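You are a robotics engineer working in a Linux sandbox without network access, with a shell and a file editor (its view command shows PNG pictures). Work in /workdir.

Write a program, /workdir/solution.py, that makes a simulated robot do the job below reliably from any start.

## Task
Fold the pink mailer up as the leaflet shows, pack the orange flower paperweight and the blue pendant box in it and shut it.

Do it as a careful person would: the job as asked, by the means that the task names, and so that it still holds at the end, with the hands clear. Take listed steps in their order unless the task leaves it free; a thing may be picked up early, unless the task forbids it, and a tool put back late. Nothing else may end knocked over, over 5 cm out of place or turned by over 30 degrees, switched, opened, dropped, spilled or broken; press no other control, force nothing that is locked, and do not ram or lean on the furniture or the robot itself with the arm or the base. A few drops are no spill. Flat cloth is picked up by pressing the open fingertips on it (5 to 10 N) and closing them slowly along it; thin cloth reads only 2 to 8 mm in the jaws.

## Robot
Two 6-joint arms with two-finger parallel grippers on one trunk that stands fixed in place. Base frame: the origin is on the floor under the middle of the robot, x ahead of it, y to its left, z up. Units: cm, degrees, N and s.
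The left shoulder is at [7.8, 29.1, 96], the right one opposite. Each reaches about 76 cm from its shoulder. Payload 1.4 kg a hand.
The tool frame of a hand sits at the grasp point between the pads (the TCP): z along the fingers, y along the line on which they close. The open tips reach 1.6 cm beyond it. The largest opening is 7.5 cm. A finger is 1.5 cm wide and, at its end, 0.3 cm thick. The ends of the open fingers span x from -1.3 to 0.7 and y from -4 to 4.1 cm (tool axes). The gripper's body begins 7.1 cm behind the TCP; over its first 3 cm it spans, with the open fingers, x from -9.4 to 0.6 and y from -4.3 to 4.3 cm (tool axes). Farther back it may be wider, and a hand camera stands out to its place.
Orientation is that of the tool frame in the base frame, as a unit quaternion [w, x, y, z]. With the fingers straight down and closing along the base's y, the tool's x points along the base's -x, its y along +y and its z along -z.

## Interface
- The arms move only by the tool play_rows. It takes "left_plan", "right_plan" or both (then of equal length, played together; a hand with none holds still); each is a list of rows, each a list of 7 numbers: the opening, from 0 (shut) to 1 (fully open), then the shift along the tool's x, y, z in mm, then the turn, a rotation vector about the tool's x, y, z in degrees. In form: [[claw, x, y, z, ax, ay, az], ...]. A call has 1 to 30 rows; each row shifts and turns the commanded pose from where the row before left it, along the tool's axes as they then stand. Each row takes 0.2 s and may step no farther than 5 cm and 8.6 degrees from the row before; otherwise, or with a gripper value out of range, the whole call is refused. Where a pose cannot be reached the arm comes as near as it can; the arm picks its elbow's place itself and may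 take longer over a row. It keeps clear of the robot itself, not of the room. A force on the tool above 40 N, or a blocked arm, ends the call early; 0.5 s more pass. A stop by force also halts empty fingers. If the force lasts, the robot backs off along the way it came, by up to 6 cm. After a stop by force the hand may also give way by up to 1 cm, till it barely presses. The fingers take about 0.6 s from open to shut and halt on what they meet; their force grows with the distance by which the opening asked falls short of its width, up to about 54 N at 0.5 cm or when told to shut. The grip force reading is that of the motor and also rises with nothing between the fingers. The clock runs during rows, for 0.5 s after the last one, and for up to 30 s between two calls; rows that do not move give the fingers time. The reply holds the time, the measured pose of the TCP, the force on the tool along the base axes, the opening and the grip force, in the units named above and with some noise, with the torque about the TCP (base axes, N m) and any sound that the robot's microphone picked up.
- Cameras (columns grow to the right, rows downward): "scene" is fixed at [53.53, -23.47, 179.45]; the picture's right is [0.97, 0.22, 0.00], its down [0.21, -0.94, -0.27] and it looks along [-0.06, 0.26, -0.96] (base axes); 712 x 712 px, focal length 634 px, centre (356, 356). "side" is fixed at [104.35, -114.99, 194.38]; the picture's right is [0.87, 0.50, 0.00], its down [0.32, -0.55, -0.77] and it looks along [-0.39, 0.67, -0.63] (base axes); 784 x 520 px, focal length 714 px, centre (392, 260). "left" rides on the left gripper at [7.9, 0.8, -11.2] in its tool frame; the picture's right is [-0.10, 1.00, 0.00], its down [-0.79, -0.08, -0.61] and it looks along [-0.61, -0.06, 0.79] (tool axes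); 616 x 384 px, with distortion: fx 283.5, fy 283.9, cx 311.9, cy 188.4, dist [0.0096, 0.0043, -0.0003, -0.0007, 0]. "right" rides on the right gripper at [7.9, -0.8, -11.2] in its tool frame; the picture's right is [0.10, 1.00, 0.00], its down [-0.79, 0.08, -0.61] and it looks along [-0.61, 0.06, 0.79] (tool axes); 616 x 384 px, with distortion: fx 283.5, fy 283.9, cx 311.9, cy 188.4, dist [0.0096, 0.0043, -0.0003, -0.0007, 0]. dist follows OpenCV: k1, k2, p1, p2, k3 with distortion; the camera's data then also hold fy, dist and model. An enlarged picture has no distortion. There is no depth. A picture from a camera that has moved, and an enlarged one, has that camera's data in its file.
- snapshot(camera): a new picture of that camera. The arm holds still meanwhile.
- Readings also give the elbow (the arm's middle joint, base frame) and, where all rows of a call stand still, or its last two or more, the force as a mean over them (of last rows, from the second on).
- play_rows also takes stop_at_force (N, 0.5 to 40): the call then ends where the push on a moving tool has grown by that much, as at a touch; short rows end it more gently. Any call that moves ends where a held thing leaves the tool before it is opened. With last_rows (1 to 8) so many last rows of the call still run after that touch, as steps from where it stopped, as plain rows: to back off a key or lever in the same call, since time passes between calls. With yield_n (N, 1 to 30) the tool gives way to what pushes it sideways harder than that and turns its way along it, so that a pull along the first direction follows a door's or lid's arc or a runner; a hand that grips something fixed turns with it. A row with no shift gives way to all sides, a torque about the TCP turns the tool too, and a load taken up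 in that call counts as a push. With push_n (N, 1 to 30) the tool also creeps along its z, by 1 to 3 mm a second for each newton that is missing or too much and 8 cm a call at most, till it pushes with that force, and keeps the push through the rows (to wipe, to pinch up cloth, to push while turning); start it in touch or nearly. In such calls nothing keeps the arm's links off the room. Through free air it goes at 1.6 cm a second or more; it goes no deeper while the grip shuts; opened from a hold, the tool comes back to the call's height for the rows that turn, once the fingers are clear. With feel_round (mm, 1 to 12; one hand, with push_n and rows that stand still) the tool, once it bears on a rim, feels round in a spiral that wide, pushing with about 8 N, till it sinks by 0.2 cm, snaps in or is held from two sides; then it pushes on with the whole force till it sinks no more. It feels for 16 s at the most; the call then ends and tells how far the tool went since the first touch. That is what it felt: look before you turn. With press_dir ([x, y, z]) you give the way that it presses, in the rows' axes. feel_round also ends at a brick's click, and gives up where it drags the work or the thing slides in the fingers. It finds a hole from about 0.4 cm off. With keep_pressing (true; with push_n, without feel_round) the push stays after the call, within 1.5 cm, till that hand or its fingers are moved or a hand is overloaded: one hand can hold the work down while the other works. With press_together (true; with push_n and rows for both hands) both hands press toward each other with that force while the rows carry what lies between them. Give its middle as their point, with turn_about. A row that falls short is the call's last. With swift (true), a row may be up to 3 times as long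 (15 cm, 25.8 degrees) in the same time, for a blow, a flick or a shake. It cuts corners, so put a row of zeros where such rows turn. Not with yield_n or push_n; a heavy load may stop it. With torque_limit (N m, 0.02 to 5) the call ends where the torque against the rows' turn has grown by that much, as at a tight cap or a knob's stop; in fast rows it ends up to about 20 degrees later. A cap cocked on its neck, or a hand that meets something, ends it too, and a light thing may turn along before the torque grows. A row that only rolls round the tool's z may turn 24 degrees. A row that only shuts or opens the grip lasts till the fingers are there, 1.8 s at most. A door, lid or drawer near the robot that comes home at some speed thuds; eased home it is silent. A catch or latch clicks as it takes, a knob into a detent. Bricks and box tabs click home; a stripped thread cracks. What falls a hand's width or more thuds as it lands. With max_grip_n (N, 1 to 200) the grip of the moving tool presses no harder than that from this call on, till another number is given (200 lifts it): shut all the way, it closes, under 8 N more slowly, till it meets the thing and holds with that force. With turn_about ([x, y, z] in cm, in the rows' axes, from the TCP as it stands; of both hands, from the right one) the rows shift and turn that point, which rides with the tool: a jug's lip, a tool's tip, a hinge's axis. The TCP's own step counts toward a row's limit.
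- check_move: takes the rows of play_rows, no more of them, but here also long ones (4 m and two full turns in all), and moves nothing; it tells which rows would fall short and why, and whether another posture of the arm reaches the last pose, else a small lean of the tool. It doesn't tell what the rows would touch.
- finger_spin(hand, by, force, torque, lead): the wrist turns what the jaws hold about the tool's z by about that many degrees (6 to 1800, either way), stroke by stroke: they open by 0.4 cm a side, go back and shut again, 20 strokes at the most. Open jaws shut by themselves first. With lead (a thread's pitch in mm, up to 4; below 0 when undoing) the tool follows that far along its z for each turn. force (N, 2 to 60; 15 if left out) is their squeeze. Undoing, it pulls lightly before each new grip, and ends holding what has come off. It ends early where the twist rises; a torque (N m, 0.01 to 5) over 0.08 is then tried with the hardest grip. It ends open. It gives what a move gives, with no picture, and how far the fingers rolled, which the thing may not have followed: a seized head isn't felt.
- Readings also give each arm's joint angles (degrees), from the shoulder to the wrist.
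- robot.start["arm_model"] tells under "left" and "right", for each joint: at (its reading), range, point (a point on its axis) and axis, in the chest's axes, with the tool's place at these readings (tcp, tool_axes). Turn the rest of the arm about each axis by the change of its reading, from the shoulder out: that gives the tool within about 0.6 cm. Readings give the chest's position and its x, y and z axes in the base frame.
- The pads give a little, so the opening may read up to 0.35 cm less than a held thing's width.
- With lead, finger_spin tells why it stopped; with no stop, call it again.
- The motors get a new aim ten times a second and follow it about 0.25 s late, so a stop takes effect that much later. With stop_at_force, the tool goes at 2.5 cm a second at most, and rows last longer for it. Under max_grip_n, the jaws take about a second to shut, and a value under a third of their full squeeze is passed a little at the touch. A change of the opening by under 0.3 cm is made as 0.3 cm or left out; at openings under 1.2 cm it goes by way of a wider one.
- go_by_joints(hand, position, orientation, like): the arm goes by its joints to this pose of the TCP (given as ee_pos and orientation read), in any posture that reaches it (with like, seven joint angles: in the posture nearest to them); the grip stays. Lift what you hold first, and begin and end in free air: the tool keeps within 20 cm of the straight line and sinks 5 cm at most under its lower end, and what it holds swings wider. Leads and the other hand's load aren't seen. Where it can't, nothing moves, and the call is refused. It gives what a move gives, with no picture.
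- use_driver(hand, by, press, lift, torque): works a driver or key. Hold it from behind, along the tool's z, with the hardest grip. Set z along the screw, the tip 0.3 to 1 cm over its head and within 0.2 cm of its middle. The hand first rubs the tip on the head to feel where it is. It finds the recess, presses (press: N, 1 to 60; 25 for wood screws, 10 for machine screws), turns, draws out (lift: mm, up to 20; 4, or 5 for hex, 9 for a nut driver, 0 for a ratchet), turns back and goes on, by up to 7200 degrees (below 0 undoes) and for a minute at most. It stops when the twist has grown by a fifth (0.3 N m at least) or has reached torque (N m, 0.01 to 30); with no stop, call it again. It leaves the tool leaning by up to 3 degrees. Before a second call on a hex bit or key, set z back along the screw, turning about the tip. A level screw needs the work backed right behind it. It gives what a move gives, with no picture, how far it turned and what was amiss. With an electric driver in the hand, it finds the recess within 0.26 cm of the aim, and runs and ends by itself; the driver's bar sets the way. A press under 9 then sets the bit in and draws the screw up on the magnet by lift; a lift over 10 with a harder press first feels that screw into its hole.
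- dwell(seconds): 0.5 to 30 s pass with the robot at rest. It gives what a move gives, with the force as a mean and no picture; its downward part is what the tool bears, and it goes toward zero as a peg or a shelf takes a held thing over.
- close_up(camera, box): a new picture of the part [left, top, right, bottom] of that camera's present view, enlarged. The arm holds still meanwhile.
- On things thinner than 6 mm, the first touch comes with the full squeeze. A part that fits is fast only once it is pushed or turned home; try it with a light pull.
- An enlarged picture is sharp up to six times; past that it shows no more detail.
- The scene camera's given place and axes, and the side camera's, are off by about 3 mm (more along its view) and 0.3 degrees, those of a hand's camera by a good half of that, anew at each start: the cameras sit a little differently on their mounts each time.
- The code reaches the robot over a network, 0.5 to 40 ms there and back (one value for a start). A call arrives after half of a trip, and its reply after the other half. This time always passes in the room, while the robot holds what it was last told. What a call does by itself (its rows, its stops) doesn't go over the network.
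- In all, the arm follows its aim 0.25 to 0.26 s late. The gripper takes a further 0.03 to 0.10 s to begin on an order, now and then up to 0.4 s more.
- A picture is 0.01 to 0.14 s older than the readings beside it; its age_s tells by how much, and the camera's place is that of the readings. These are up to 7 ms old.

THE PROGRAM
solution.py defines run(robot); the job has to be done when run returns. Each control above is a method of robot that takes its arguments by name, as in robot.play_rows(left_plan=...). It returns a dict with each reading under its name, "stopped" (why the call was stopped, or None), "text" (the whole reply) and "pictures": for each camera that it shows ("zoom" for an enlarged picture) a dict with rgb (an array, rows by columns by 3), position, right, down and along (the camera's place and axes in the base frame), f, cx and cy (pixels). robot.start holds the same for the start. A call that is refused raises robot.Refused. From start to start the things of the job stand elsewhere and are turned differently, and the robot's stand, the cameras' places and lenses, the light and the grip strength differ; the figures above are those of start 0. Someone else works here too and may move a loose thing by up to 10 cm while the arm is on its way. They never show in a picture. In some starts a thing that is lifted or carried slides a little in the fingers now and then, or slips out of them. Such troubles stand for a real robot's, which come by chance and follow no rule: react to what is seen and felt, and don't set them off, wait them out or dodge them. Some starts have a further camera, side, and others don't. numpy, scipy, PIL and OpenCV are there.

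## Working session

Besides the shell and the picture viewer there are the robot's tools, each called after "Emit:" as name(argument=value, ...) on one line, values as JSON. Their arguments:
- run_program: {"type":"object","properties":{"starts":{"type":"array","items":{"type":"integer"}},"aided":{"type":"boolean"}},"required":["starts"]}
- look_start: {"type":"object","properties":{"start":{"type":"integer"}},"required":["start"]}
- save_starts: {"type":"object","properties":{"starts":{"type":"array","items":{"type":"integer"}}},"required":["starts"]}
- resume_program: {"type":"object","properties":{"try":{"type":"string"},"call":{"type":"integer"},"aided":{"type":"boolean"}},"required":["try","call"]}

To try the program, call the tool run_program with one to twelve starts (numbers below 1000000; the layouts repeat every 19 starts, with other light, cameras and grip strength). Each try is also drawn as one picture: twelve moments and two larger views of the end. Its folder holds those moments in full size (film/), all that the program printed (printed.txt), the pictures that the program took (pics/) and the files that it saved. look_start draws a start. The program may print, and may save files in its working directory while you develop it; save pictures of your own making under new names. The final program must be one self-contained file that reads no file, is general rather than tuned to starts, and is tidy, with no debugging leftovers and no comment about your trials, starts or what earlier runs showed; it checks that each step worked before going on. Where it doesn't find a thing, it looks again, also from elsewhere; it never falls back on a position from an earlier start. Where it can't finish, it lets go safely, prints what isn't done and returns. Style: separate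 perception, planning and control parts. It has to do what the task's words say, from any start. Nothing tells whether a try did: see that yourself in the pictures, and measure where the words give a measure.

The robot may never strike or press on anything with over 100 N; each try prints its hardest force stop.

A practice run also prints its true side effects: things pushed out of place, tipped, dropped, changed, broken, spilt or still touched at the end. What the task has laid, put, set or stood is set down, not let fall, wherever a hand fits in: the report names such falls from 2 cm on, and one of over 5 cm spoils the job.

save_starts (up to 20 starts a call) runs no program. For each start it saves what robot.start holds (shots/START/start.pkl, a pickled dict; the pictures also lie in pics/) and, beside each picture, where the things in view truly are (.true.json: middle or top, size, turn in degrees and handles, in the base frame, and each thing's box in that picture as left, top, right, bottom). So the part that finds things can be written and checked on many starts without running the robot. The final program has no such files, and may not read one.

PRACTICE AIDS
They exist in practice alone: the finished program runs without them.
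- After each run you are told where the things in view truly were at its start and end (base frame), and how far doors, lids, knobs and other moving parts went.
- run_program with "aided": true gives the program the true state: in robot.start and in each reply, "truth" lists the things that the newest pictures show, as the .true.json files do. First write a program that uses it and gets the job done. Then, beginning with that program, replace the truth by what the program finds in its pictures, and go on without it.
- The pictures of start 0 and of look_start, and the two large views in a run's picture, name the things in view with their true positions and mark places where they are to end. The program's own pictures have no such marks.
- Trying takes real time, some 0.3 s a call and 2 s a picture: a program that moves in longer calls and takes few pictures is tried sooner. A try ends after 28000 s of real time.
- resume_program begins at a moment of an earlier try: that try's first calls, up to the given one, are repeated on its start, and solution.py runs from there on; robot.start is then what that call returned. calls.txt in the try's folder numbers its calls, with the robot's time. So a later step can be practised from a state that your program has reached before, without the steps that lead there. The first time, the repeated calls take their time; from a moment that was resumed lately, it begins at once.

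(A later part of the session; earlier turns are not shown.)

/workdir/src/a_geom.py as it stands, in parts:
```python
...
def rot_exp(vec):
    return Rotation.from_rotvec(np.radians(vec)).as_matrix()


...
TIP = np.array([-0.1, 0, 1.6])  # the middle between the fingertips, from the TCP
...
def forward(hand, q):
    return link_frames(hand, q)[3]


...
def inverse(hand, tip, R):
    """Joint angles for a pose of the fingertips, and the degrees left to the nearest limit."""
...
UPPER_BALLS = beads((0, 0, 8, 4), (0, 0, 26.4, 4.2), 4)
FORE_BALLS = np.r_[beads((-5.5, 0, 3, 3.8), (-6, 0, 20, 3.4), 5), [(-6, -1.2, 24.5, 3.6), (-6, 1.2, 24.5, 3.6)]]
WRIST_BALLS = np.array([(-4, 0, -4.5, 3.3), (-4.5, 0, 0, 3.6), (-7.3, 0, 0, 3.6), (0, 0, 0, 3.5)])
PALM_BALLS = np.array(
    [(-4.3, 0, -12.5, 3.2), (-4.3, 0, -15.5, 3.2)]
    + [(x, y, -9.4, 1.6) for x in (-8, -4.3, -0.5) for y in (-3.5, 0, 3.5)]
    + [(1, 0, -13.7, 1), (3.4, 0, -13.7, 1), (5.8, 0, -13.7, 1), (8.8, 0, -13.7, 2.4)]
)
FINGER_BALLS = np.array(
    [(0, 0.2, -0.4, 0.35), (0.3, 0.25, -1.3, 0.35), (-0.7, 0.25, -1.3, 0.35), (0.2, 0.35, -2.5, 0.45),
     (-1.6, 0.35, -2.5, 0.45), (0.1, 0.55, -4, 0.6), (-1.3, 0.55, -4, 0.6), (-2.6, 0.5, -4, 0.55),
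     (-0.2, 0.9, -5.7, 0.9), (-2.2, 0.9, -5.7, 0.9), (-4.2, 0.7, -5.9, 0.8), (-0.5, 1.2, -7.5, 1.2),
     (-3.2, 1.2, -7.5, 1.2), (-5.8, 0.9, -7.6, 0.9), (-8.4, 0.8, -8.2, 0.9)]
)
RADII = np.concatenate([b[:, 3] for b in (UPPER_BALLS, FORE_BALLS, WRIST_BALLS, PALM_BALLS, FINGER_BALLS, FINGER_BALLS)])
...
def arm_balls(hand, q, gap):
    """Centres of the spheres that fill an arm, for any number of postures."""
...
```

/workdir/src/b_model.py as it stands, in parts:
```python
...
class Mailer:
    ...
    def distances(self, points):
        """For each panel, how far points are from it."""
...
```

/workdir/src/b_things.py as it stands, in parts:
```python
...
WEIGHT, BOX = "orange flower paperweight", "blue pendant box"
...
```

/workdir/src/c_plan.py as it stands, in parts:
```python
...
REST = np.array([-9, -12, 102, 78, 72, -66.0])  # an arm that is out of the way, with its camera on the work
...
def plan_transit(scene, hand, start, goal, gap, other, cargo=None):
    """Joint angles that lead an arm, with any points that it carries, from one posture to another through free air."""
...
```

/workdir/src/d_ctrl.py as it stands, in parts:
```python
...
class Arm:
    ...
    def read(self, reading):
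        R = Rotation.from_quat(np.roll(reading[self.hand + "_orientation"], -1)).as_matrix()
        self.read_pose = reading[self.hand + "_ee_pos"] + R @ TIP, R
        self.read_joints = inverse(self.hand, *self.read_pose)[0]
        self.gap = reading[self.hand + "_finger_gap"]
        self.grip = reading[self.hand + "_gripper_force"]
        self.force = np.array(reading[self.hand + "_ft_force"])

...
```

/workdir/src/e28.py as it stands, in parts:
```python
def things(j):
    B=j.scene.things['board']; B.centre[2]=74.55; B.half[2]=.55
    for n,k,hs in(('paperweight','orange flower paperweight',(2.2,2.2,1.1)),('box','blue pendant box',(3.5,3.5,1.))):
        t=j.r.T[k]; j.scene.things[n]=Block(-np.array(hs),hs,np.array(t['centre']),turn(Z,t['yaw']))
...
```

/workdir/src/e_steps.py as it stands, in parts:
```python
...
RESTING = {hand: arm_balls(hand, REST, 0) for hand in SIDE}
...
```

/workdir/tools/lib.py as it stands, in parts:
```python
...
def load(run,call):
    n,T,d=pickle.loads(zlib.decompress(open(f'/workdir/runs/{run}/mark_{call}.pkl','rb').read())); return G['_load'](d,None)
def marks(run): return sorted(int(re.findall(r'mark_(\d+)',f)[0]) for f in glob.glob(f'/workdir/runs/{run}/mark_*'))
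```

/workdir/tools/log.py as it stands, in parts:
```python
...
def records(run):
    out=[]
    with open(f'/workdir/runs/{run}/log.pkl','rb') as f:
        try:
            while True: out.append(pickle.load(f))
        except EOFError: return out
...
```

```bash
cd /workdir && cat src/e_move.py; cat tools/lib.py
```

```text
# ============================================================================ planning: looking, moving the mailer, packing

HAND_CAMERA, HAND_SIGHT = np.array([7.9, 0, -11.2]) - TIP, np.array([-0.38, 0, 0.92])  # the sight line passes above the fingers
PRESS_SPOTS = {"base": (0, 0), LID: (0, 15.5), FRONT: (0, -7.7), "left outer wall": (-11.5, 0), "right outer wall": (11.5, 0),
               "left inner wall": (-17, 0), "right inner wall": (17, 0)}
SEATS = {BOX: (-2.9, 0.3), WEIGHT: (3.3, 0.3)}
DRAG_PRESS = 8
CARRYING = 7.2  # the height of a carried thing's foot


def plan_viewpoint(scene, hand, target, distance):
    """A pose from which a hand's camera looks steeply down on a point."""
    place = lambda R: target - R @ (HAND_CAMERA + distance * HAND_SIGHT)
    liking = lambda R: (angle_between(R @ HAND_SIGHT, -Z) / 6) ** 2
    return plan_alone(scene, hand, [Station(place, liking, FULL_GAP)])


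def plan_tour(scene, hand, count=7):
    """Poses, as unlike each other as can be, from which a hand's camera sees the flat blank."""
    R = ATTITUDES[angle_between(ATTITUDES @ HAND_SIGHT, -Z) < 48]
    tips = scene.mailer.at(0, 3) + np.random.default_rng(0).uniform(-5, 5, (len(R), 3)) * [1, 1, 0] - R @ (HAND_CAMERA + 28 * HAND_SIGHT)
    q, spare = inverse(hand, tips, R)
    room = scene.clearance(arm_balls(hand, q, FULL_GAP), other=RESTING[OTHER[hand]])
    q = q[(spare > 9) & (room > 2.5) & (tips[:, 2] > TABLE + 8)]
    postures = [REST]
    while len(postures) <= min(count, len(q)):
        postures.append(q[np.linalg.norm(q[:, None] - postures, axis=-1).min(1).argmax()])
    return [Pose(*forward(hand, posture), FULL_GAP) for posture in sorted(postures[1:], key=lambda posture: -posture[5])]


def stride(a, b):
    """How far the mailer's parts go between two places."""
    return np.linalg.norm((np.asarray(a) - b) * [1, 1, 0.3], axis=-1)


def plan_path(scene, goal):
    """Places that lead the mailer to a goal, round the other things."""
    start = scene.mailer.place
    goal = np.r_[goal[:2], start[2] + wrap(goal[2] - start[2])]
    knots, chance = np.linspace(start, goal, 4), np.random.default_rng(0)
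    for spread in (1, 0.6, 0.4, 0.25, 0.15):
        detours = chance.normal(0, spread, (2, 120, 3)) * [6, 7, 18]
        options = np.repeat(knots[:, None], 121, 1)
        options[1:3, 1:] += (detours + detours[0] * 1.2) / 1.6
        paths = np.concatenate([*np.linspace(options[:-1], options[1:], 8, endpoint=False, axis=1), options[-1:]])
        room = scene.room_for(paths)
        need = np.minimum(np.minimum(room[0] + 0.4 * stride(paths, start), room[-1] + 0.4 * stride(paths, goal)), 2)
        cost = stride(paths[1:], paths[:-1]).sum(0) + 3 * np.maximum(need - room, 0).sum(0) + np.maximum(30 - paths[12, :, 0], 0)
        best = (cost + 60 * np.maximum(np.minimum(need, 0.3) - room, 0).max(0)).argmin()
        knots = options[:, best]
    return paths[:, best]


def first_leg(path, longest):
    gone = np.cumsum(np.r_[0, stride(path[1:], path[:-1])])
    length = gone[-1] / np.ceil(gone[-1] / longest)
    return np.array([np.interp(np.linspace(0, length, 5), gone, values) for values in path.T]).T


def plan_drag(scene, places):
    """Both hands press on parts of the mailer that lie flat, well apart, and slide it through places."""
    states, courses = [scene.mailer.put(place) for place in places], {hand: [] for hand in SIDE}
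    for panel, spot in PRESS_SPOTS.items():
        points = np.array([state.at(*spot, CARD) for state in states])
        if scene.table.distance(points).max() < -2 and scene.mailer.on(panel, *spot)[2] < TABLE + 1.3:
            stations = [Station(on_face(points[0], Z, 2.5), upright(35), touching=tuple(PANELS))]
            stations += [Station(on_face(point, Z), upright(70), 0, state, tuple(PANELS), steady=3).straining(-DRAG_PRESS * Z) for point, state in zip(points, states)]
            for hand in SIDE:
                course = Course(scene, hand, stations, keep=200)
                courses[hand].append((course.best(None, REST), course, np.array(spot)))
    pairs = []
    for (left_cost, left_poses, left_balls), _, left_spot in courses["left"]:
        for (right_cost, *_), course, right_spot in courses["right"]:
            span = np.linalg.norm(left_spot - right_spot)
            if span > 14 and (states[2].at(*left_spot) - states[2].at(*right_spot))[1] > 0:
                pairs.append((left_cost + 200 / span, right_cost, left_poses, left_balls, course))
    plans = [Plan(np.inf, "left", [])]
    for cost, right_cost, poses, balls, course in sorted(pairs, key=lambda pair: pair[0] + pair[1]):
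        if cost + right_cost < cheapest(plans).cost:
            right_cost, right_poses, _ = course.best(balls, REST)
            plans.append(Plan(cost + right_cost, "left", poses, hold_poses=right_poses))
    return cheapest(plans)


def plan_shift(scene, places):
    """One hand takes the mailer through places by its front wall."""
    mailer, plans = scene.mailer, []
    for u in (-3, 3):
        hold = pinching(mailer, FRONT, [(u, -8.3)], [])[0]
        stations = hold.stations + [Station(state.on(FRONT, u, -8.3), whichever, CARD, state, (FRONT,), steady=30, turned=turn(Z, state.yaw - mailer.yaw))
                                    for state in map(mailer.put, places[1:])]
        plans += [plan_alone(scene, hand, stations, hold.attitudes) for hand in SIDE]
    return cheapest(plans)


def plan_pull_out(scene):
    """One hand stops the leaflet, whose stand rests on the blank, while the other slides the blank from under it."""
    mailer, leaflet = scene.mailer, scene.things["leaflet"]
    rim, (along, inward, up) = rim_points(mailer, slice(None))[0], leaflet.axes.T
    foot, away = leaflet.centre - leaflet.axes @ (leaflet.half * [0, 1, 1]), -np.cross(Z, along)
    caught = rim[leaflet.distance(rim + Z).argmin()]
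    ways = turn(Z, np.arange(-45, 46, 15)) @ away
    places = mailer.place + (max((foot - caught) @ away, 0) + 4) * ways / (ways @ away)[:, None]
    end = places[(np.minimum(scene.without("leaflet").room_for(places), 1.5) + 2 * ways @ away).argmax()]
    holds = []
    for beside, height in ((0, 4), (0, 9), (6, 6), (-6, 6)):
        point = foot + along * np.clip((caught - foot) @ along + beside, -19, 19) + height * up
        holds.append(Hold([Station(on_face(point, -inward, gap), whichever, touching=("leaflet",), steady=30) for gap in (3, 0.1)], press=0))
    states, plans = [mailer.put(place) for place in np.linspace(mailer.place, end, 3)], []
    for (rank, spot), hand in product(enumerate([(0, 0), (6, 0), (-6, 0), (11.5, 0), (-11.5, 0)]), SIDE):
        stations = [Station(on_face(state.at(*spot, CARD), Z, height), upright(60), PRESS_GAP, state, tuple(PANELS), -press * Z, 30)
                    for state, height, press in [(mailer, 2.5, 0)] + [(state, 0, 2 * DRAG_PRESS) for state in states]]
        plans.append(plan_with_help(scene, hand, stations, holds, LEVEL_JAWS))
        plans[-1].cost, plans[-1].end = plans[-1].cost + 3 * rank, end
        if plans[-1].cost < EASY:
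            break
    return cheapest(plans)


def plan_move(scene, goal):
    """The next leg of the mailer's way to a place: by its front wall if that stands and can be reached, else by pressing on it."""
    plans, path = [], plan_path(scene, goal)
    for longest in (16, 8, 4) if scene.room_for(path).min() > 1 else (9, 4):
        places = first_leg(path, longest)
        for planner in (plan_shift, plan_drag) if scene.mailer.folds[FRONT] > 60 else (plan_drag,):
            plans.append(planner(scene, places))
            plans[-1].end = places[-1]
            if plans[-1].cost < FAIR:
                return plans[-1]
    return cheapest(plans)


LEANS = np.arange(-60, 61, 4)
BESIDE_FINGERS = ("board", "base", BOX, WEIGHT, *(name for name in PANELS if name.startswith(("left", "right")) and "wing" not in name))


def grasp_options(scene, hand, foot, yaws, gap, short, tips=(0,)):
    """For each lean of the hand, the cheapest way to hold a thing that stands at a place: costs, attitudes and fingertips.

    The jaws close along one of the yaws, so far short of the thing's middle; tips are angles by which it may be out of level.
    """
    tips = np.array(tips, float)[:, None]
    R = turn(Z, yaws) @ turn(X, LEANS[:, None, None] + tips) @ with_jaws(X, -Z)[0]
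    points = foot + 0.7 * R[..., 2] - short * unit(R[..., 2] * [1, 1, 0]) + (1.1 + short / 6 + 3 * sin(np.abs(tips)))[..., None] * Z
    cost = (tips / 5) ** 2
    for place in (points, points + (TABLE + CARRYING - foot[2]) * Z):
        q, spare = inverse(hand, place, R)
        room = scene.clearance(arm_balls(hand, q, gap), None, BESIDE_FINGERS, RESTING[OTHER[hand]])
        cost = cost + tightness((spare - 7) / 5) + tightness(room) + crowding(scene, place, R, gap)
    best = np.arange(len(LEANS)), *np.unravel_index(cost.reshape(len(LEANS), -1).argmin(1), cost.shape[1:])
    return cost[best], R[best], points[best]


def crowding(scene, points, R, gap):
    """The cost of fingers that come down close to an item that they aren't meant for, or just as they did when they missed."""
    fingers = points[..., None, :] + (BOTH_FINGERS[:, :3] + np.sign(BOTH_FINGERS[:, 1:2]) * gap / 2 * Y) @ transpose(R)
    rooms = [(scene.things[name].distance(fingers) - BOTH_FINGERS[:, 3]).min(-1) for name in SEATS if name in scene.things]
    alike = [(np.linalg.norm(points - pose.tip, axis=-1) < 1.5) & ((R * pose.R).sum((-2, -1)) > 2.9) for pose in scene.misses]
    return sum(beyond(-room, -0.9, 0.4) + 20 * (room < 0) for room in rooms) + 20 * sum(alike)


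def plan_carry(scene, item, foot, yaws, askew=0):
    """A hand takes an item, with its jaws askew by an angle, and sets it down at a place, turned to one of some yaws."""
    others = scene.without(item.name)
    width = 2 * (item.outline @ [cos(askew), sin(askew)]).max() if askew % 90 == 0 else 2 * item.outline[:, 0].max() / cos(askew) + 0.7
    both_ways = lambda yaws: np.r_[yaws, np.add(yaws, 180)] + askew
    own, plans = range(0, 180, 20) if item.name == WEIGHT else [item.yaw], []
    for hand, short in product(SIDE, (0, 2.4) if item.name == BOX and askew == 0 else (0,)):
        up = grasp_options(others, hand, item.foot, both_ways(own), FULL_GAP, short)
        down = grasp_options(others, hand, foot, both_ways(yaws), width + 1, short, (0, -7, 7, -14, 14))
        cost = up[0] + down[0] + (LEANS / 25) ** 2 + 5 * short
        take, put = (Pose(points[cost.argmin()], R[cost.argmin()], FULL_GAP) for _, R, points in (up, down))
        raised = lambda pose, place: pose.but((TABLE + CARRYING - place[2]) * Z)
        plans.append(Plan(cost.min(), hand, [raised(take, item.foot), take, raised(put, foot), put]))
    plan = cheapest(plans)
    corners = (item.corners() - plan.poses[1].tip) @ plan.poses[1].R
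    plan.item, plan.foot, plan.others = item, foot, others
    plan.is_held = lambda gap: 2 * item.outline[:, 0].max() - 0.9 < gap < width + 0.9
    plan.cargo = np.linspace(corners, np.roll(corners, 2, 0), 5).reshape(-1, 3)
    return plan


def plan_packing(scene, item):
    return plan_carry(scene, item, scene.mailer.at(*SEATS[item.name], CARD), [scene.mailer.yaw])


def plan_parking(scene, item):
    """Sets an item down on the table where it is easy to take."""
    spots = np.array([(x, y, TABLE) for x in range(30, 53, 3) for y in range(-42, 43, 3)])
    room = np.min([block.distance(spots + Z) for block in scene.things.values()] + [*scene.mailer.distances(spots + Z).values()], 0)
    cost = beyond(-room, -12, 1.5) + beyond(scene.table.distance(spots), -7, 0.5) + np.abs(spots[:, 0] - 43) / 3 + np.linalg.norm(spots - item.foot, axis=1) / 4
    spot = spots[cost.argmin()]
    facing = np.degrees(np.arctan2(spot[1] - np.copysign(30, spot[1]), spot[0])) - 90
    plans = []
    for askew, doubt in ((0, 0), (12, 5), (-12, 5), (24, 15), (-24, 15), (90, 30))[:6 if item.name == BOX else 1]:
        plans.append(plan_carry(scene, item, spot, facing + np.array([-30, 0, 30]), askew))
        plans[-1].cost += doubt
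    plan = cheapest(plans)
    turned = plan.poses[3].R @ plan.poses[1].R.T @ item.axes
    parked = Thing(item.name, spot, np.degrees(np.arctan2(turned[1, 0], turned[0, 0])))
    plan.cost = max(plan.cost, plan_packing(scene, parked).cost) + 15
    return plan
"""from lib import * : library without the experiment"""
import sys,types,json,pickle,glob,os,time,re
mod=types.ModuleType('sol'); sys.modules['sol']=mod; G=mod.__dict__
for f in 'a_geom b_model b_sight b_things b_eyes c_plan e_steps e_move e_order d_ctrl f_skills g_job dev2'.split():
    p=f'/workdir/src/{f}.py'
    if os.path.exists(p): exec(compile(open(p).read(),p,'exec'),G)
globals().update({k:v for k,v in G.items() if not k.startswith('__')})
def pic(path):
    d=json.load(open(path[:-4]+'.json')); d['rgb']=cv2.imread(path)[...,::-1].copy(); return d
def draw(path,view,m,size=712):
    im=cv2.imread(path); k=size/im.shape[1]; im=cv2.resize(im,None,fx=k,fy=k); e=Edges(m,view,.3)
    for p,w in zip(view.project(rim_points(m,e.which)[0]),e.matches): cv2.circle(im,tuple(np.int32(np.round(p*k*4))),4,(0,255,0) if w>.5 else (255,0,0),-1,cv2.LINE_AA,2)
    return im
def sheet(ims,cols,out='/workdir/pics/m.png'):
    H=max(i.shape[0] for i in ims);W=max(i.shape[1] for i in ims); o=np.zeros((H*((len(ims)-1)//cols+1),W*cols,3),np.uint8)
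    for k,i in enumerate(ims): o[k//cols*H:,k%cols*W:][:i.shape[0],:i.shape[1]]=i
    cv2.imwrite(out,o)
def marked(run,name):
    n,T,_=pickle.loads(zlib.decompress(open(f'/workdir/runs/{run}/mark_{name}.pkl','rb').read())); m=T['pink mailer']
    return Mailer(m['centre'],m['yaw'],{k:t['now'] for k,t in T.items() if 'now' in t})
G['DevJob']=Job
def load(run,call):
    n,T,d=pickle.loads(zlib.decompress(open(f'/workdir/runs/{run}/mark_{call}.pkl','rb').read())); return G['_load'](d,None)
def marks(run): return sorted(int(re.findall(r'mark_(\d+)',f)[0]) for f in glob.glob(f'/workdir/runs/{run}/mark_*'))
```

```bash
cd /workdir && for s in 118 122 123; do echo == $s; grep -n -A14 "STAGE pack" runs/107_start$s/printed.txt | cut -c1-230 | head -3; done; sed -n '/MARK 628/,/MARK 6[5-9]/p' runs/107_start118/printed.txt | cut -c1-300 | head -20; cat src/a_geom.py | sed -n 1,203p | grep -n -i -A22 "FINGER_BALLS\b" | head -70
```

```text
== 118
143:STAGE pack the paperweight and the pendant box
144-  plan right 17
145-LOOK [ 39.74  21.02 -77.91] FW=90 BW=89 RFE=92 RBE=89 ROW=90 RWT=80 RIW=100 LFE=91 LBE=92 LOW=90 LWT=80 LIW=100 cpu 1.6
== 122
119:STAGE pack the paperweight and the pendant box
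120-  plan right 9
121-LOOK [ 42.06  10.96 -83.46] FW=90 BW=89 RFE=96 RBE=91 ROW=91 RWT=80 RIW=100 RLW=-1 LFE=84 LBE=88 LOW=89 LWT=80 LIW=100 cpu 2.6
== 123
98:STAGE pack the paperweight and the pendant box
99-  plan right 13
100-LOOK [ 39.85  19.53 -84.41] FW=90 BW=89 RFE=93 RBE=88 ROW=90 RWT=80 RIW=100 RLW=-1 LFE=92 LBE=89 LOW=91 LWT=80 LIW=100 LLW=1 cpu 2.8
MARK 628  stage 6 t 0 real 2023
  plan left 18
LOOK [29.26 37.97 18.51] FW=64 BW=86 L=-1 RFE=16 RBE=91 ROW=100 RWT=80 RIW=100 LFE=112 LBE=68 LOW=45 LIW=-11 LLW=20 cpu 14.6
TRUE [  27.9   28.3 -147. ] FW=89 BW=90 L=-1 RFE=89 RBE=89 ROW=90 RWT=82 RIW=97 LFE=89 LBE=89 LOW=89 LWT=80 LIW=99 | err [  1.36   9.67 165.51] FW=-25 BW=-3 RFE=-73 ROW=10 LFE=23 LBE=-21 LOW=-44 LWT=-80 LIW=-110 LLW=20
MARK 652  stage 6 t 0 real 2108
164:FINGER_BALLS = np.array(
165-    [(0, 0.2, -0.4, 0.35), (0.3, 0.25, -1.3, 0.35), (-0.7, 0.25, -1.3, 0.35), (0.2, 0.35, -2.5, 0.45),
166-     (-1.6, 0.35, -2.5, 0.45), (0.1, 0.55, -4, 0.6), (-1.3, 0.55, -4, 0.6), (-2.6, 0.5, -4, 0.55),
167-     (-0.2, 0.9, -5.7, 0.9), (-2.2, 0.9, -5.7, 0.9), (-4.2, 0.7, -5.9, 0.8), (-0.5, 1.2, -7.5, 1.2),
168-     (-3.2, 1.2, -7.5, 1.2), (-5.8, 0.9, -7.6, 0.9), (-8.4, 0.8, -8.2, 0.9)]
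169-)
170:RADII = np.concatenate([b[:, 3] for b in (UPPER_BALLS, FORE_BALLS, WRIST_BALLS, PALM_BALLS, FINGER_BALLS, FINGER_BALLS)])
171:FROM_TIP = np.r_[np.full(len(RADII) - 2 * len(FINGER_BALLS), 12.0), -FINGER_BALLS[:, 2], -FINGER_BALLS[:, 2]]
172-
173-
174-def arm_balls(hand, q, gap):
175-    """Centres of the spheres that fill an arm, for any number of postures."""
176-    upper, fore, wrist, tool = link_frames(hand, q)
177:    finger = FINGER_BALLS[:, :3] + np.asarray(gap, float)[..., None, None] / 2 * Y
178-    parts = ((upper, UPPER_BALLS), (fore, FORE_BALLS), (wrist, WRIST_BALLS), (tool, PALM_BALLS),
179-             (tool, finger), (tool, finger * [1, -1, 1]))
180-    return np.concatenate([p[..., None, :] + balls[..., :3] @ transpose(R) for (p, R), balls in parts], -2)
181-
182-
183-class Block:
184-    """A box-shaped obstacle, given by its corners in a frame."""
185-
186-    def __init__(self, low, high, origin=(0, 0, 0), axes=np.eye(3)):
187-        low, high = np.array(low, float), np.array(high, float)
188-        self.axes, self.half = axes, (high - low) / 2
189-        self.centre = origin + axes @ (low + high) / 2
190-
191-    def distance(self, points):
192-        d = np.abs((points - self.centre) @ self.axes) - self.half
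193-        return np.linalg.norm(np.maximum(d, 0), axis=-1) + np.minimum(d.max(-1), 0)
194-
195-    def room_beside(self, points):
196-        """Like distance; but for points within, how far they would have to go sideways to get out."""
197-        d = np.abs((points - self.centre) @ self.axes) - self.half
198-        return np.where(d.max(-1) < 0.2, d[..., :2].max(-1), self.distance(points))
199-
```

```bash
cd /workdir && ./py 200 <<'EOF'
from lib import *
from log import records
np.set_printoptions(precision=1,suppress=True,linewidth=200)
for run,mk,call in (('107_start118',628,645),('107_start123',521,538)):
    job=load(run,mk); sc=job.scene; m=sc.mailer
    R={r['n']:r for r in records(run)}
    r=R[call]; a=r['arms']['left']
    print(run,m.place,r['chain'],'R in mailer axes\n',np.round(m.axes.T@a['R'],2).tolist(), 'q',a['q'])
    for n in range(call-2,call+4):
        if n in R: print(n,R[n]['chain'],R[n]['text'],{k:len(v) for k,v in R[n]['kw'].items() if 'plan' in k})
    rows=R[call+1]['kw']['left_plan']
    tip,RR=a['aim'],a['aimR']; c=tip-RR@TIP
    for row in rows:
        c=c+RR@np.array(row[1:4])/10; RR=RR@rot_exp(np.array(row[4:]))
        t=c+RR@TIP; q=inverse('left',t,RR)[0]; b=arm_balls('left',q,row[0]*7.5)
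        d={k:(v-RADII).min() for k,v in m.distances(b).items()}; k=min(d,key=d.get)
        print('  ',(t-m.origin)@m.axes,'gap %.1f'%(row[0]*7.5),k,'%.1f'%d[k],q)
EOF
```

```text
107_start118 [ 39.7  21.  -77.9] ['carry', 'set_down'] R in mailer axes
 [[0.0, -1.0, -0.01], [-0.92, -0.0, 0.39], [-0.39, 0.01, -0.92]] q [ 14.   10.4 130.9  21.1 101.2  27.5]Traceback (most recent call last):
  File "/tmp/scr/py_3617.py", line 10, in <module>
    if n in R: print(n,R[n]['chain'],R[n]['text'],{k:len(v) for k,v in R[n]['kw'].items() if 'plan' in k})
                                                     ~~~^^^
TypeError: object of type 'int' has no len()
```

View /workdir/runs/107_start118/film.png

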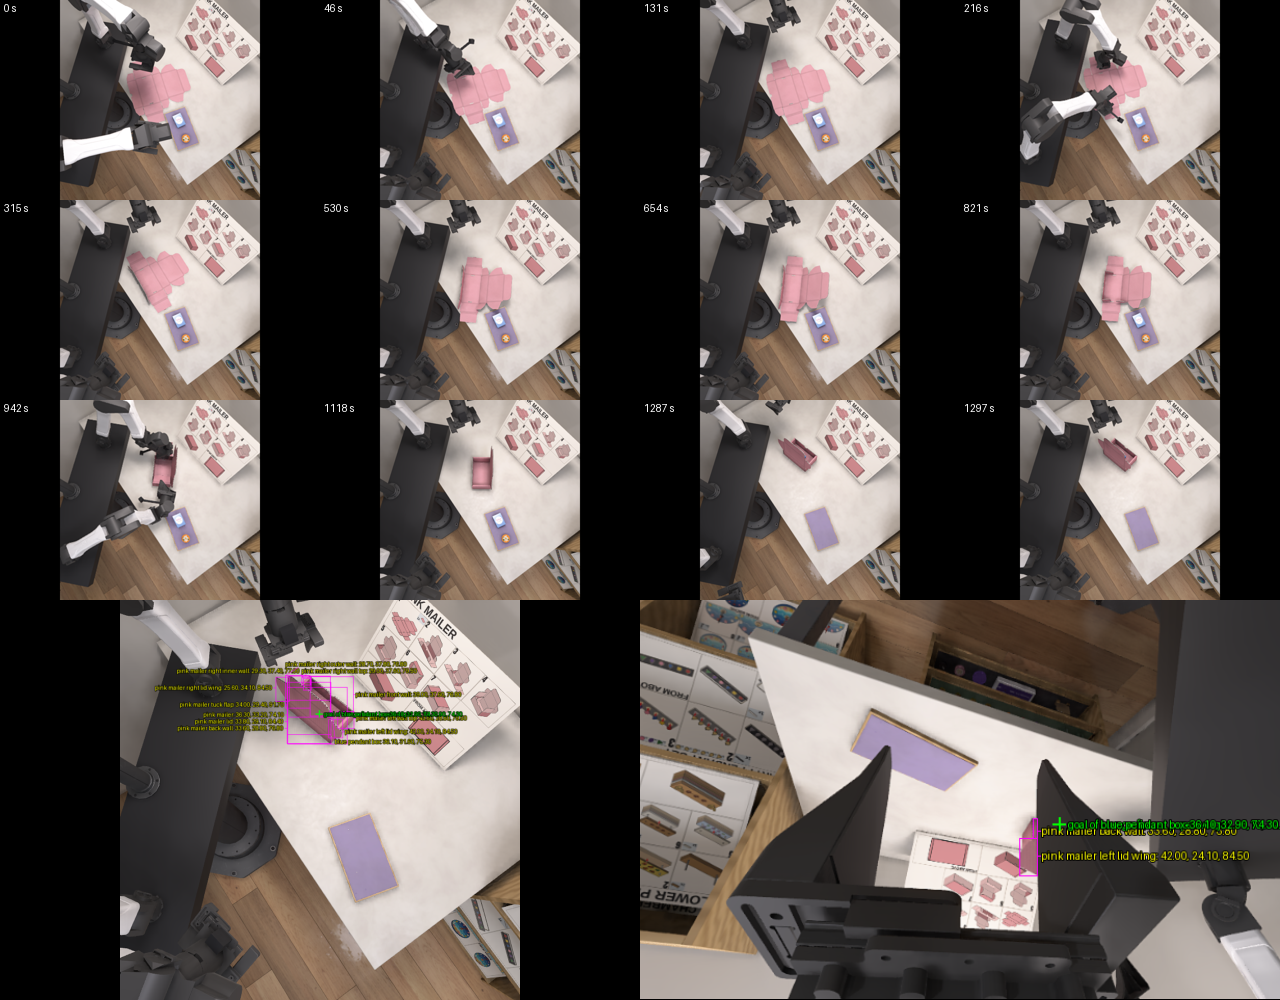

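```bash
cd /workdir && ./py 200 <<'EOF'
from lib import *
from log import records
np.set_printoptions(precision=1,suppress=True,linewidth=200)
for run,mk,call in (('107_start118',628,645),('107_start123',521,538),('107_start122',583,None)):
    job=load(run,mk); sc=job.scene; m=sc.mailer
    R={r['n']:r for r in records(run)}
    if call is None: call=max(n for n in range(mk,mk+25) if n in R and 'set_down' in R[n]['chain'])
    r=R[call]; a=r['arms']['left']
    print(run,call,m.place,r['chain'],'R in mailer axes\n',np.round(m.axes.T@a['R'],2).tolist(), 'q',a['q'])
    for n in range(call-1,call+3):
        if n in R: print(n,R[n]['chain'],R[n]['text'],R[n]['kw'])
    del sc.things[BOX]
    q0=inverse('left',a['aim'],a['aimR'])[0]
    way=plan_transit(sc,'left',q0,REST,5.8,RESTING['right'])
    print(way)
    for qa,qb in zip([q0,*way],way):
      for q in np.linspace(qa,qb,7):
        b=arm_balls('left',q,5.8); t=forward('left',q)[0]
        d={k:(v-RADII) for k,v in m.distances(b).items()}; k=min(d,key=lambda k:d[k].min())
        print('  ',(t-m.origin)@m.axes,k,'%.1f'%d[k].min(),d[k].argmin(),q)
print(len(UPPER_BALLS),len(FORE_BALLS),len(WRIST_BALLS),len(PALM_BALLS),len(FINGER_BALLS))
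EOF
sed -n 135,170p src/a_geom.py
```

```text
107_start118 645 [ 39.7  21.  -77.9] ['carry', 'set_down'] R in mailer axes
 [[0.0, -1.0, -0.01], [-0.92, -0.0, 0.39], [-0.39, 0.01, -0.92]] q [ 14.   10.4 130.9  21.1 101.2  27.5]
644 ['carry', 'set_down'] [] {'left_plan': 3, 'max_grip_n': 200}
645 ['carry', 'set_down'] [] {'left_plan': 6}
646 ['rest', 'travel'] [] {'left_plan': 14}
[[ -9.6  -5.1 117.3  62.7  84.6 -32.3]
 [ -9.  -12.  102.   78.   72.  -66. ]]
   [-2.9 -1.8  7.7] tuck flap 1.8 44 [ 14.3   9.2 131.   19.  100.   24.6]
   [-5.3 -2.3  9.3] tuck flap 1.8 44 [ 10.3   6.8 128.7  26.3  97.4  15.1]
   [-7.7 -3.  11. ] tuck flap 2.7 18 [  6.3   4.4 126.4  33.5  94.9   5.6]
   [-9.9 -3.9 12.9] tuck flap 4.2 18 [  2.4   2.1 124.1  40.8  92.3  -3.9]
   [-11.9  -5.   14.7] tuck flap 6.2 59 [ -1.6  -0.3 121.8  48.1  89.7 -13.4]
   [-13.8  -6.3  16.7] tuck flap 8.7 59 [ -5.6  -2.7 119.5  55.4  87.1 -22.8]
   [-15.4  -7.8  18.6] tuck flap 11.3 44 [ -9.6  -5.1 117.3  62.7  84.6 -32.3]
   [-15.4  -7.8  18.6] tuck flap 11.3 44 [ -9.6  -5.1 117.3  62.7  84.6 -32.3]
   [-15.   -7.4  20.1] lid 12.1 37 [ -9.5  -6.3 114.7  65.2  82.5 -37.9]
   [-14.6  -7.1  21.7] lid 12.4 34 [ -9.4  -7.4 112.2  67.8  80.4 -43.5]
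   [-14.1  -6.8  23.2] lid 12.6 30 [ -9.3  -8.6 109.6  70.3  78.3 -49.2]
   [-13.7  -6.6  24.8] lid 13.2 30 [ -9.2  -9.7 107.1  72.9  76.2 -54.8]
   [-13.2  -6.5  26.4] tuck flap 13.8 30 [ -9.1 -10.9 104.5  75.4  74.1 -60.4]
   [-12.6  -6.5  28.1] tuck flap 14.4 30 [ -9. -12. 102.  78.  72. -66.]
107_start123 538 [ 39.9  19.5 -84.4] ['carry', 'set_down'] R in mailer axes
 [[-0.01, -1.0, -0.01], [-0.91, 0.01, 0.4], [-0.4, 0.01, -0.91]] q [ 15.8   9.6 131.6  14.8  98.3  23.2]
537 ['carry', 'set_down'] [] {'left_plan': 3, 'max_grip_n': 200}
538 ['carry', 'set_down'] [] {'left_plan': 6}
539 ['rest', 'travel'] [] {'left_plan': 13}
[[ -9.1  -5.  117.2  62.2  84.2 -33.5]
 [ -9.  -12.  102.   78.   72.  -66. ]]
   [-2.9 -1.8  7.7] tuck flap 1.9 44 [ 16.    9.6 130.9  17.   98.6  19.9]
   [-5.5 -2.4  9.3] tuck flap 2.1 18 [ 11.8   7.1 128.7  24.5  96.2  11. ]
   [-7.9 -3.3 11. ] tuck flap 3.0 18 [  7.6   4.7 126.4  32.1  93.8   2.1]
   [-10.2  -4.5  12.8] tuck flap 4.6 59 [  3.4   2.3 124.1  39.6  91.4  -6.8]
   [-12.3  -5.8  14.7] tuck flap 6.7 59 [ -0.8  -0.2 121.8  47.1  89.  -15.7]
   [-14.1  -7.4  16.6] tuck flap 9.3 59 [ -4.9  -2.6 119.5  54.6  86.6 -24.6]
   [-15.7  -9.2  18.6] tuck flap 12.2 59 [ -9.1  -5.  117.2  62.2  84.2 -33.5]
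   [-15.7  -9.2  18.6] tuck flap 12.2 59 [ -9.1  -5.  117.2  62.2  84.2 -33.5]
   [-15.4  -8.8  20.1] tuck flap 13.3 44 [ -9.1  -6.2 114.7  64.8  82.2 -38.9]
   [-15.   -8.4  21.7] lid 13.7 34 [ -9.1  -7.3 112.2  67.4  80.1 -44.3]
   [-14.7  -8.2  23.2] lid 13.8 32 [ -9.1  -8.5 109.6  70.1  78.1 -49.8]
   [-14.2  -8.   24.8] lid 14.2 30 [ -9.   -9.7 107.1  72.7  76.1 -55.2]
   [-13.8  -7.9  26.4] lid 15.2 30 [ -9.  -10.8 104.5  75.4  74.  -60.6]
   [-13.3  -7.9  28.1] tuck flap 15.7 30 [ -9. -12. 102.  78.  72. -66.]
107_start122 599 [ 42.8  13.8 -82.4] ['carry', 'set_down'] R in mailer axes
 [[-0.0, -1.0, -0.01], [-0.91, 0.0, 0.41], [-0.41, 0.01, -0.91]] q [ 24.9  18.3 120.4  20.1 102.6  29.6]
598 ['carry', 'set_down'] [] {'left_plan': 3, 'max_grip_n': 200}
599 ['carry', 'set_down'] [] {'left_plan': 6}
600 ['rest', 'travel'] [] {'left_plan': 12}
[[ -9. -12. 102.  78.  72. -66.]]
   [-2.9 -1.8  7.7] tuck flap 2.0 59 [ 24.3  18.9 118.4  22.  102.4  29.6]
   [-6.4 -1.9 11.2] tuck flap 2.6 18 [ 18.7  13.8 115.7  31.3  97.3  13.7]
   [-9.8 -2.5 14.7] tuck flap 5.6 59 [ 13.2   8.6 112.9  40.6  92.3  -2.3]
   [-13.   -3.6  18.2] lid 9.0 37 [  7.6   3.5 110.2  50.   87.2 -18.2]
   [-15.9  -5.2  21.7] lid 12.1 34 [  2.1  -1.7 107.5  59.3  82.1 -34.1]
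   [-18.1  -7.2  25. ] lid 15.2 34 [ -3.5  -6.8 104.7  68.7  77.1 -50.1]
   [-19.7  -9.6  28.1] lid 17.9 30 [ -9. -12. 102.  78.  72. -66.]
4 7 4 15 15
    def __init__(self, hand, offset=np.zeros(6), shift=np.zeros(3)):
        self.hand, self.offset, self.shift = hand, offset, shift

    def sag(self, q):
        centre = forward(self.hand, q)[1] @ [-3, 0, -12]
        return 0.94 * give(self.hand, q, np.concatenate([0 * centre - Z, np.cross(centre, -Z)], -1)) + [0, 0.7, -0.1, 0, 0, 0]

    def true_pose(self, q):
        tip, R = forward(self.hand, q + self.offset + self.sag(q))
        return self.CHEST + self.shift + self.LEAN @ (tip - self.CHEST), self.LEAN @ R

    def reading(self, tip, R):
        q = inverse(self.hand, self.CHEST + (tip - self.shift - self.CHEST) @ self.LEAN, self.LEAN.T @ R)[0] - self.offset
        return q - self.sag(q)


def beads(a, b, n):
    return np.linspace(np.array(a, float), np.array(b, float), n)


# Spheres (x, y, z, radius) that fill each link, in its frame.
UPPER_BALLS = beads((0, 0, 8, 4), (0, 0, 26.4, 4.2), 4)
FORE_BALLS = np.r_[beads((-5.5, 0, 3, 3.8), (-6, 0, 20, 3.4), 5), [(-6, -1.2, 24.5, 3.6), (-6, 1.2, 24.5, 3.6)]]
WRIST_BALLS = np.array([(-4, 0, -4.5, 3.3), (-4.5, 0, 0, 3.6), (-7.3, 0, 0, 3.6), (0, 0, 0, 3.5)])
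PALM_BALLS = np.array(
    [(-4.3, 0, -12.5, 3.2), (-4.3, 0, -15.5, 3.2)]
    + [(x, y, -9.4, 1.6) for x in (-8, -4.3, -0.5) for y in (-3.5, 0, 3.5)]
    + [(1, 0, -13.7, 1), (3.4, 0, -13.7, 1), (5.8, 0, -13.7, 1), (8.8, 0, -13.7, 2.4)]
)
FINGER_BALLS = np.array(
    [(0, 0.2, -0.4, 0.35), (0.3, 0.25, -1.3, 0.35), (-0.7, 0.25, -1.3, 0.35), (0.2, 0.35, -2.5, 0.45),
     (-1.6, 0.35, -2.5, 0.45), (0.1, 0.55, -4, 0.6), (-1.3, 0.55, -4, 0.6), (-2.6, 0.5, -4, 0.55),
     (-0.2, 0.9, -5.7, 0.9), (-2.2, 0.9, -5.7, 0.9), (-4.2, 0.7, -5.9, 0.8), (-0.5, 1.2, -7.5, 1.2),
     (-3.2, 1.2, -7.5, 1.2), (-5.8, 0.9, -7.6, 0.9), (-8.4, 0.8, -8.2, 0.9)]
)
RADII = np.concatenate([b[:, 3] for b in (UPPER_BALLS, FORE_BALLS, WRIST_BALLS, PALM_BALLS, FINGER_BALLS, FINGER_BALLS)])
```

```bash
cd /workdir && ./py 200 <<'EOF'
from lib import *
from log import records
np.set_printoptions(precision=2,suppress=True,linewidth=200)
for run,mk in (('107_start118',628),('107_start123',521),('107_start122',583)):
    ms=marks(run); 
    for k in ms[ms.index(mk):ms.index(mk)+3]:
        n,T,d=pickle.loads(zlib.decompress(open(f'/workdir/runs/{run}/mark_{k}.pkl','rb').read()))
        print(run,k)
        for name in T:
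            if 'now' not in T[name]: print('   ',name,{a:b for a,b in T[name].items() if a in('centre','top','yaw','tilt','size')})
print(forward('left',REST))
EOF
```

```text
107_start118 628
    pink mailer {'centre': [39.0, 21.2, 74.1], 'size': [17.6, 10.3, 0.3], 'yaw': -78.0, 'tilt': 0}
    orange flower paperweight {'centre': [39.7, 17.8, 75.4], 'size': [4.4, 4.4, 2.2], 'yaw': 32.0, 'tilt': 0}
    inside {'top': [39.4, 21.3, 74.3], 'size': [13.2, 7.6], 'yaw': -78.0}
    blue pendant box {'centre': [34.7, 0.6, 75.0], 'size': [5.0, 7.0, 2.0], 'yaw': 27.0, 'tilt': 0}
    purple gift board {'centre': [56.1, -7.5, 74.5], 'size': [13.0, 22.0, 1.1], 'yaw': 30.0, 'tilt': 0}
    mailer leaflet {'centre': [65.9, 42.7, 87.3], 'size': [42.0, 19.3, 26.5], 'yaw': -40.0, 'tilt': 0}
107_start118 652
    pink mailer {'centre': [27.9, 28.3, 101.1], 'size': [17.6, 10.3, 0.3], 'yaw': -147.0, 'tilt': 3}
    orange flower paperweight {'centre': [24.9, 26.3, 102.1], 'size': [4.4, 4.4, 2.2], 'yaw': -38.0, 'tilt': 3}
    inside {'top': [28.0, 27.9, 101.1], 'size': [13.2, 7.6], 'yaw': -147.0}
    blue pendant box {'centre': [30.7, 30.2, 102.4], 'size': [5.0, 7.0, 2.0], 'yaw': 32.0, 'tilt': 3}
    purple gift board {'centre': [56.1, -7.5, 74.5], 'size': [13.0, 22.0, 1.1], 'yaw': 30.0, 'tilt': 0}
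    mailer leaflet {'centre': [65.9, 42.7, 87.3], 'size': [42.0, 19.3, 26.5], 'yaw': -40.0, 'tilt': 0}
107_start123 521
    pink mailer {'centre': [40.3, 19.3, 74.1], 'size': [17.6, 10.3, 0.3], 'yaw': -84.0, 'tilt': 0}
    orange flower paperweight {'centre': [41.1, 15.8, 75.4], 'size': [4.4, 4.4, 2.2], 'yaw': 0.0, 'tilt': 0}
    inside {'top': [40.7, 19.4, 74.3], 'size': [13.2, 7.6], 'yaw': -84.0}
    blue pendant box {'centre': [45.0, -0.4, 75.0], 'size': [5.0, 7.0, 2.0], 'yaw': -94.0, 'tilt': 0}
    purple gift board {'centre': [57.7, -14.0, 74.5], 'size': [13.0, 22.0, 1.1], 'yaw': -56.0, 'tilt': 0}
107_start123 545
    pink mailer {'centre': [29.2, 28.0, 100.9], 'size': [17.6, 10.3, 0.3], 'yaw': -147.0, 'tilt': 5}
    orange flower paperweight {'centre': [26.5, 25.7, 101.8], 'size': [4.4, 4.4, 2.2], 'yaw': -62.0, 'tilt': 5}
    inside {'top': [29.3, 27.7, 100.9], 'size': [13.2, 7.6], 'yaw': -147.0}
    blue pendant box {'centre': [31.7, 29.7, 102.3], 'size': [5.0, 7.0, 2.0], 'yaw': -148.0, 'tilt': 5}
    purple gift board {'centre': [57.7, -14.0, 74.5], 'size': [13.0, 22.0, 1.1], 'yaw': -56.0, 'tilt': 0}
107_start122 583
    pink mailer {'centre': [42.3, 13.4, 74.1], 'size': [17.6, 10.3, 0.3], 'yaw': -83.0, 'tilt': 0}
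    orange flower paperweight {'centre': [42.9, 9.8, 75.4], 'size': [4.4, 4.4, 2.2], 'yaw': -1.0, 'tilt': 0}
    inside {'top': [42.6, 13.5, 74.3], 'size': [13.2, 7.6], 'yaw': -83.0}
    blue pendant box {'centre': [40.7, -9.6, 75.0], 'size': [5.0, 7.0, 2.0], 'yaw': -84.0, 'tilt': 0}
    mailer leaflet {'centre': [65.0, 33.0, 87.3], 'size': [42.0, 19.3, 26.5], 'yaw': -32.0, 'tilt': 0}
    purple gift board {'centre': [60.7, -10.5, 74.5], 'size': [13.0, 22.0, 1.1], 'yaw': 2.0, 'tilt': 0}
107_start122 606
    pink mailer {'centre': [28.4, 28.3, 101.0], 'size': [17.6, 10.3, 0.3], 'yaw': -146.0, 'tilt': 5}
    orange flower paperweight {'centre': [25.4, 26.0, 102.0], 'size': [4.4, 4.4, 2.2], 'yaw': -64.0, 'tilt': 5}
    inside {'top': [28.4, 27.9, 101.1], 'size': [13.2, 7.6], 'yaw': -146.0}
    blue pendant box {'centre': [30.9, 30.1, 102.4], 'size': [5.0, 7.0, 2.0], 'yaw': -148.0, 'tilt': 5}
    mailer leaflet {'centre': [65.0, 33.0, 87.3], 'size': [42.0, 19.3, 26.5], 'yaw': -32.0, 'tilt': 0}
    purple gift board {'centre': [60.7, -10.5, 74.5], 'size': [13.0, 22.0, 1.1], 'yaw': 2.0, 'tilt': 0}
107_start122 641
    pink mailer {'centre': [59.6, -9.1, 75.2], 'size': [17.6, 10.3, 0.3], 'yaw': 115.0, 'tilt': 0}
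    orange flower paperweight {'centre': [54.7, -5.2, 76.5], 'size': [4.4, 4.4, 2.2], 'yaw': -134.0, 'tilt': 0}
    inside {'top': [59.3, -9.3, 75.4], 'size': [13.2, 7.6], 'yaw': 115.0}
    blue pendant box {'centre': [58.7, -10.6, 76.4], 'size': [5.0, 7.0, 2.0], 'yaw': 115.0, 'tilt': 0}
    mailer leaflet {'centre': [65.0, 33.0, 87.3], 'size': [42.0, 19.3, 26.5], 'yaw': -32.0, 'tilt': 0}
    purple gift board {'centre': [60.7, -10.6, 74.5], 'size': [13.0, 22.0, 1.1], 'yaw': 2.0, 'tilt': 0}
(array([ 30.69,  31.99, 102.07]), array([[-0.47,  0.85,  0.24],
       [ 0.81,  0.53, -0.27],
       [-0.36,  0.07, -0.93]]))
```

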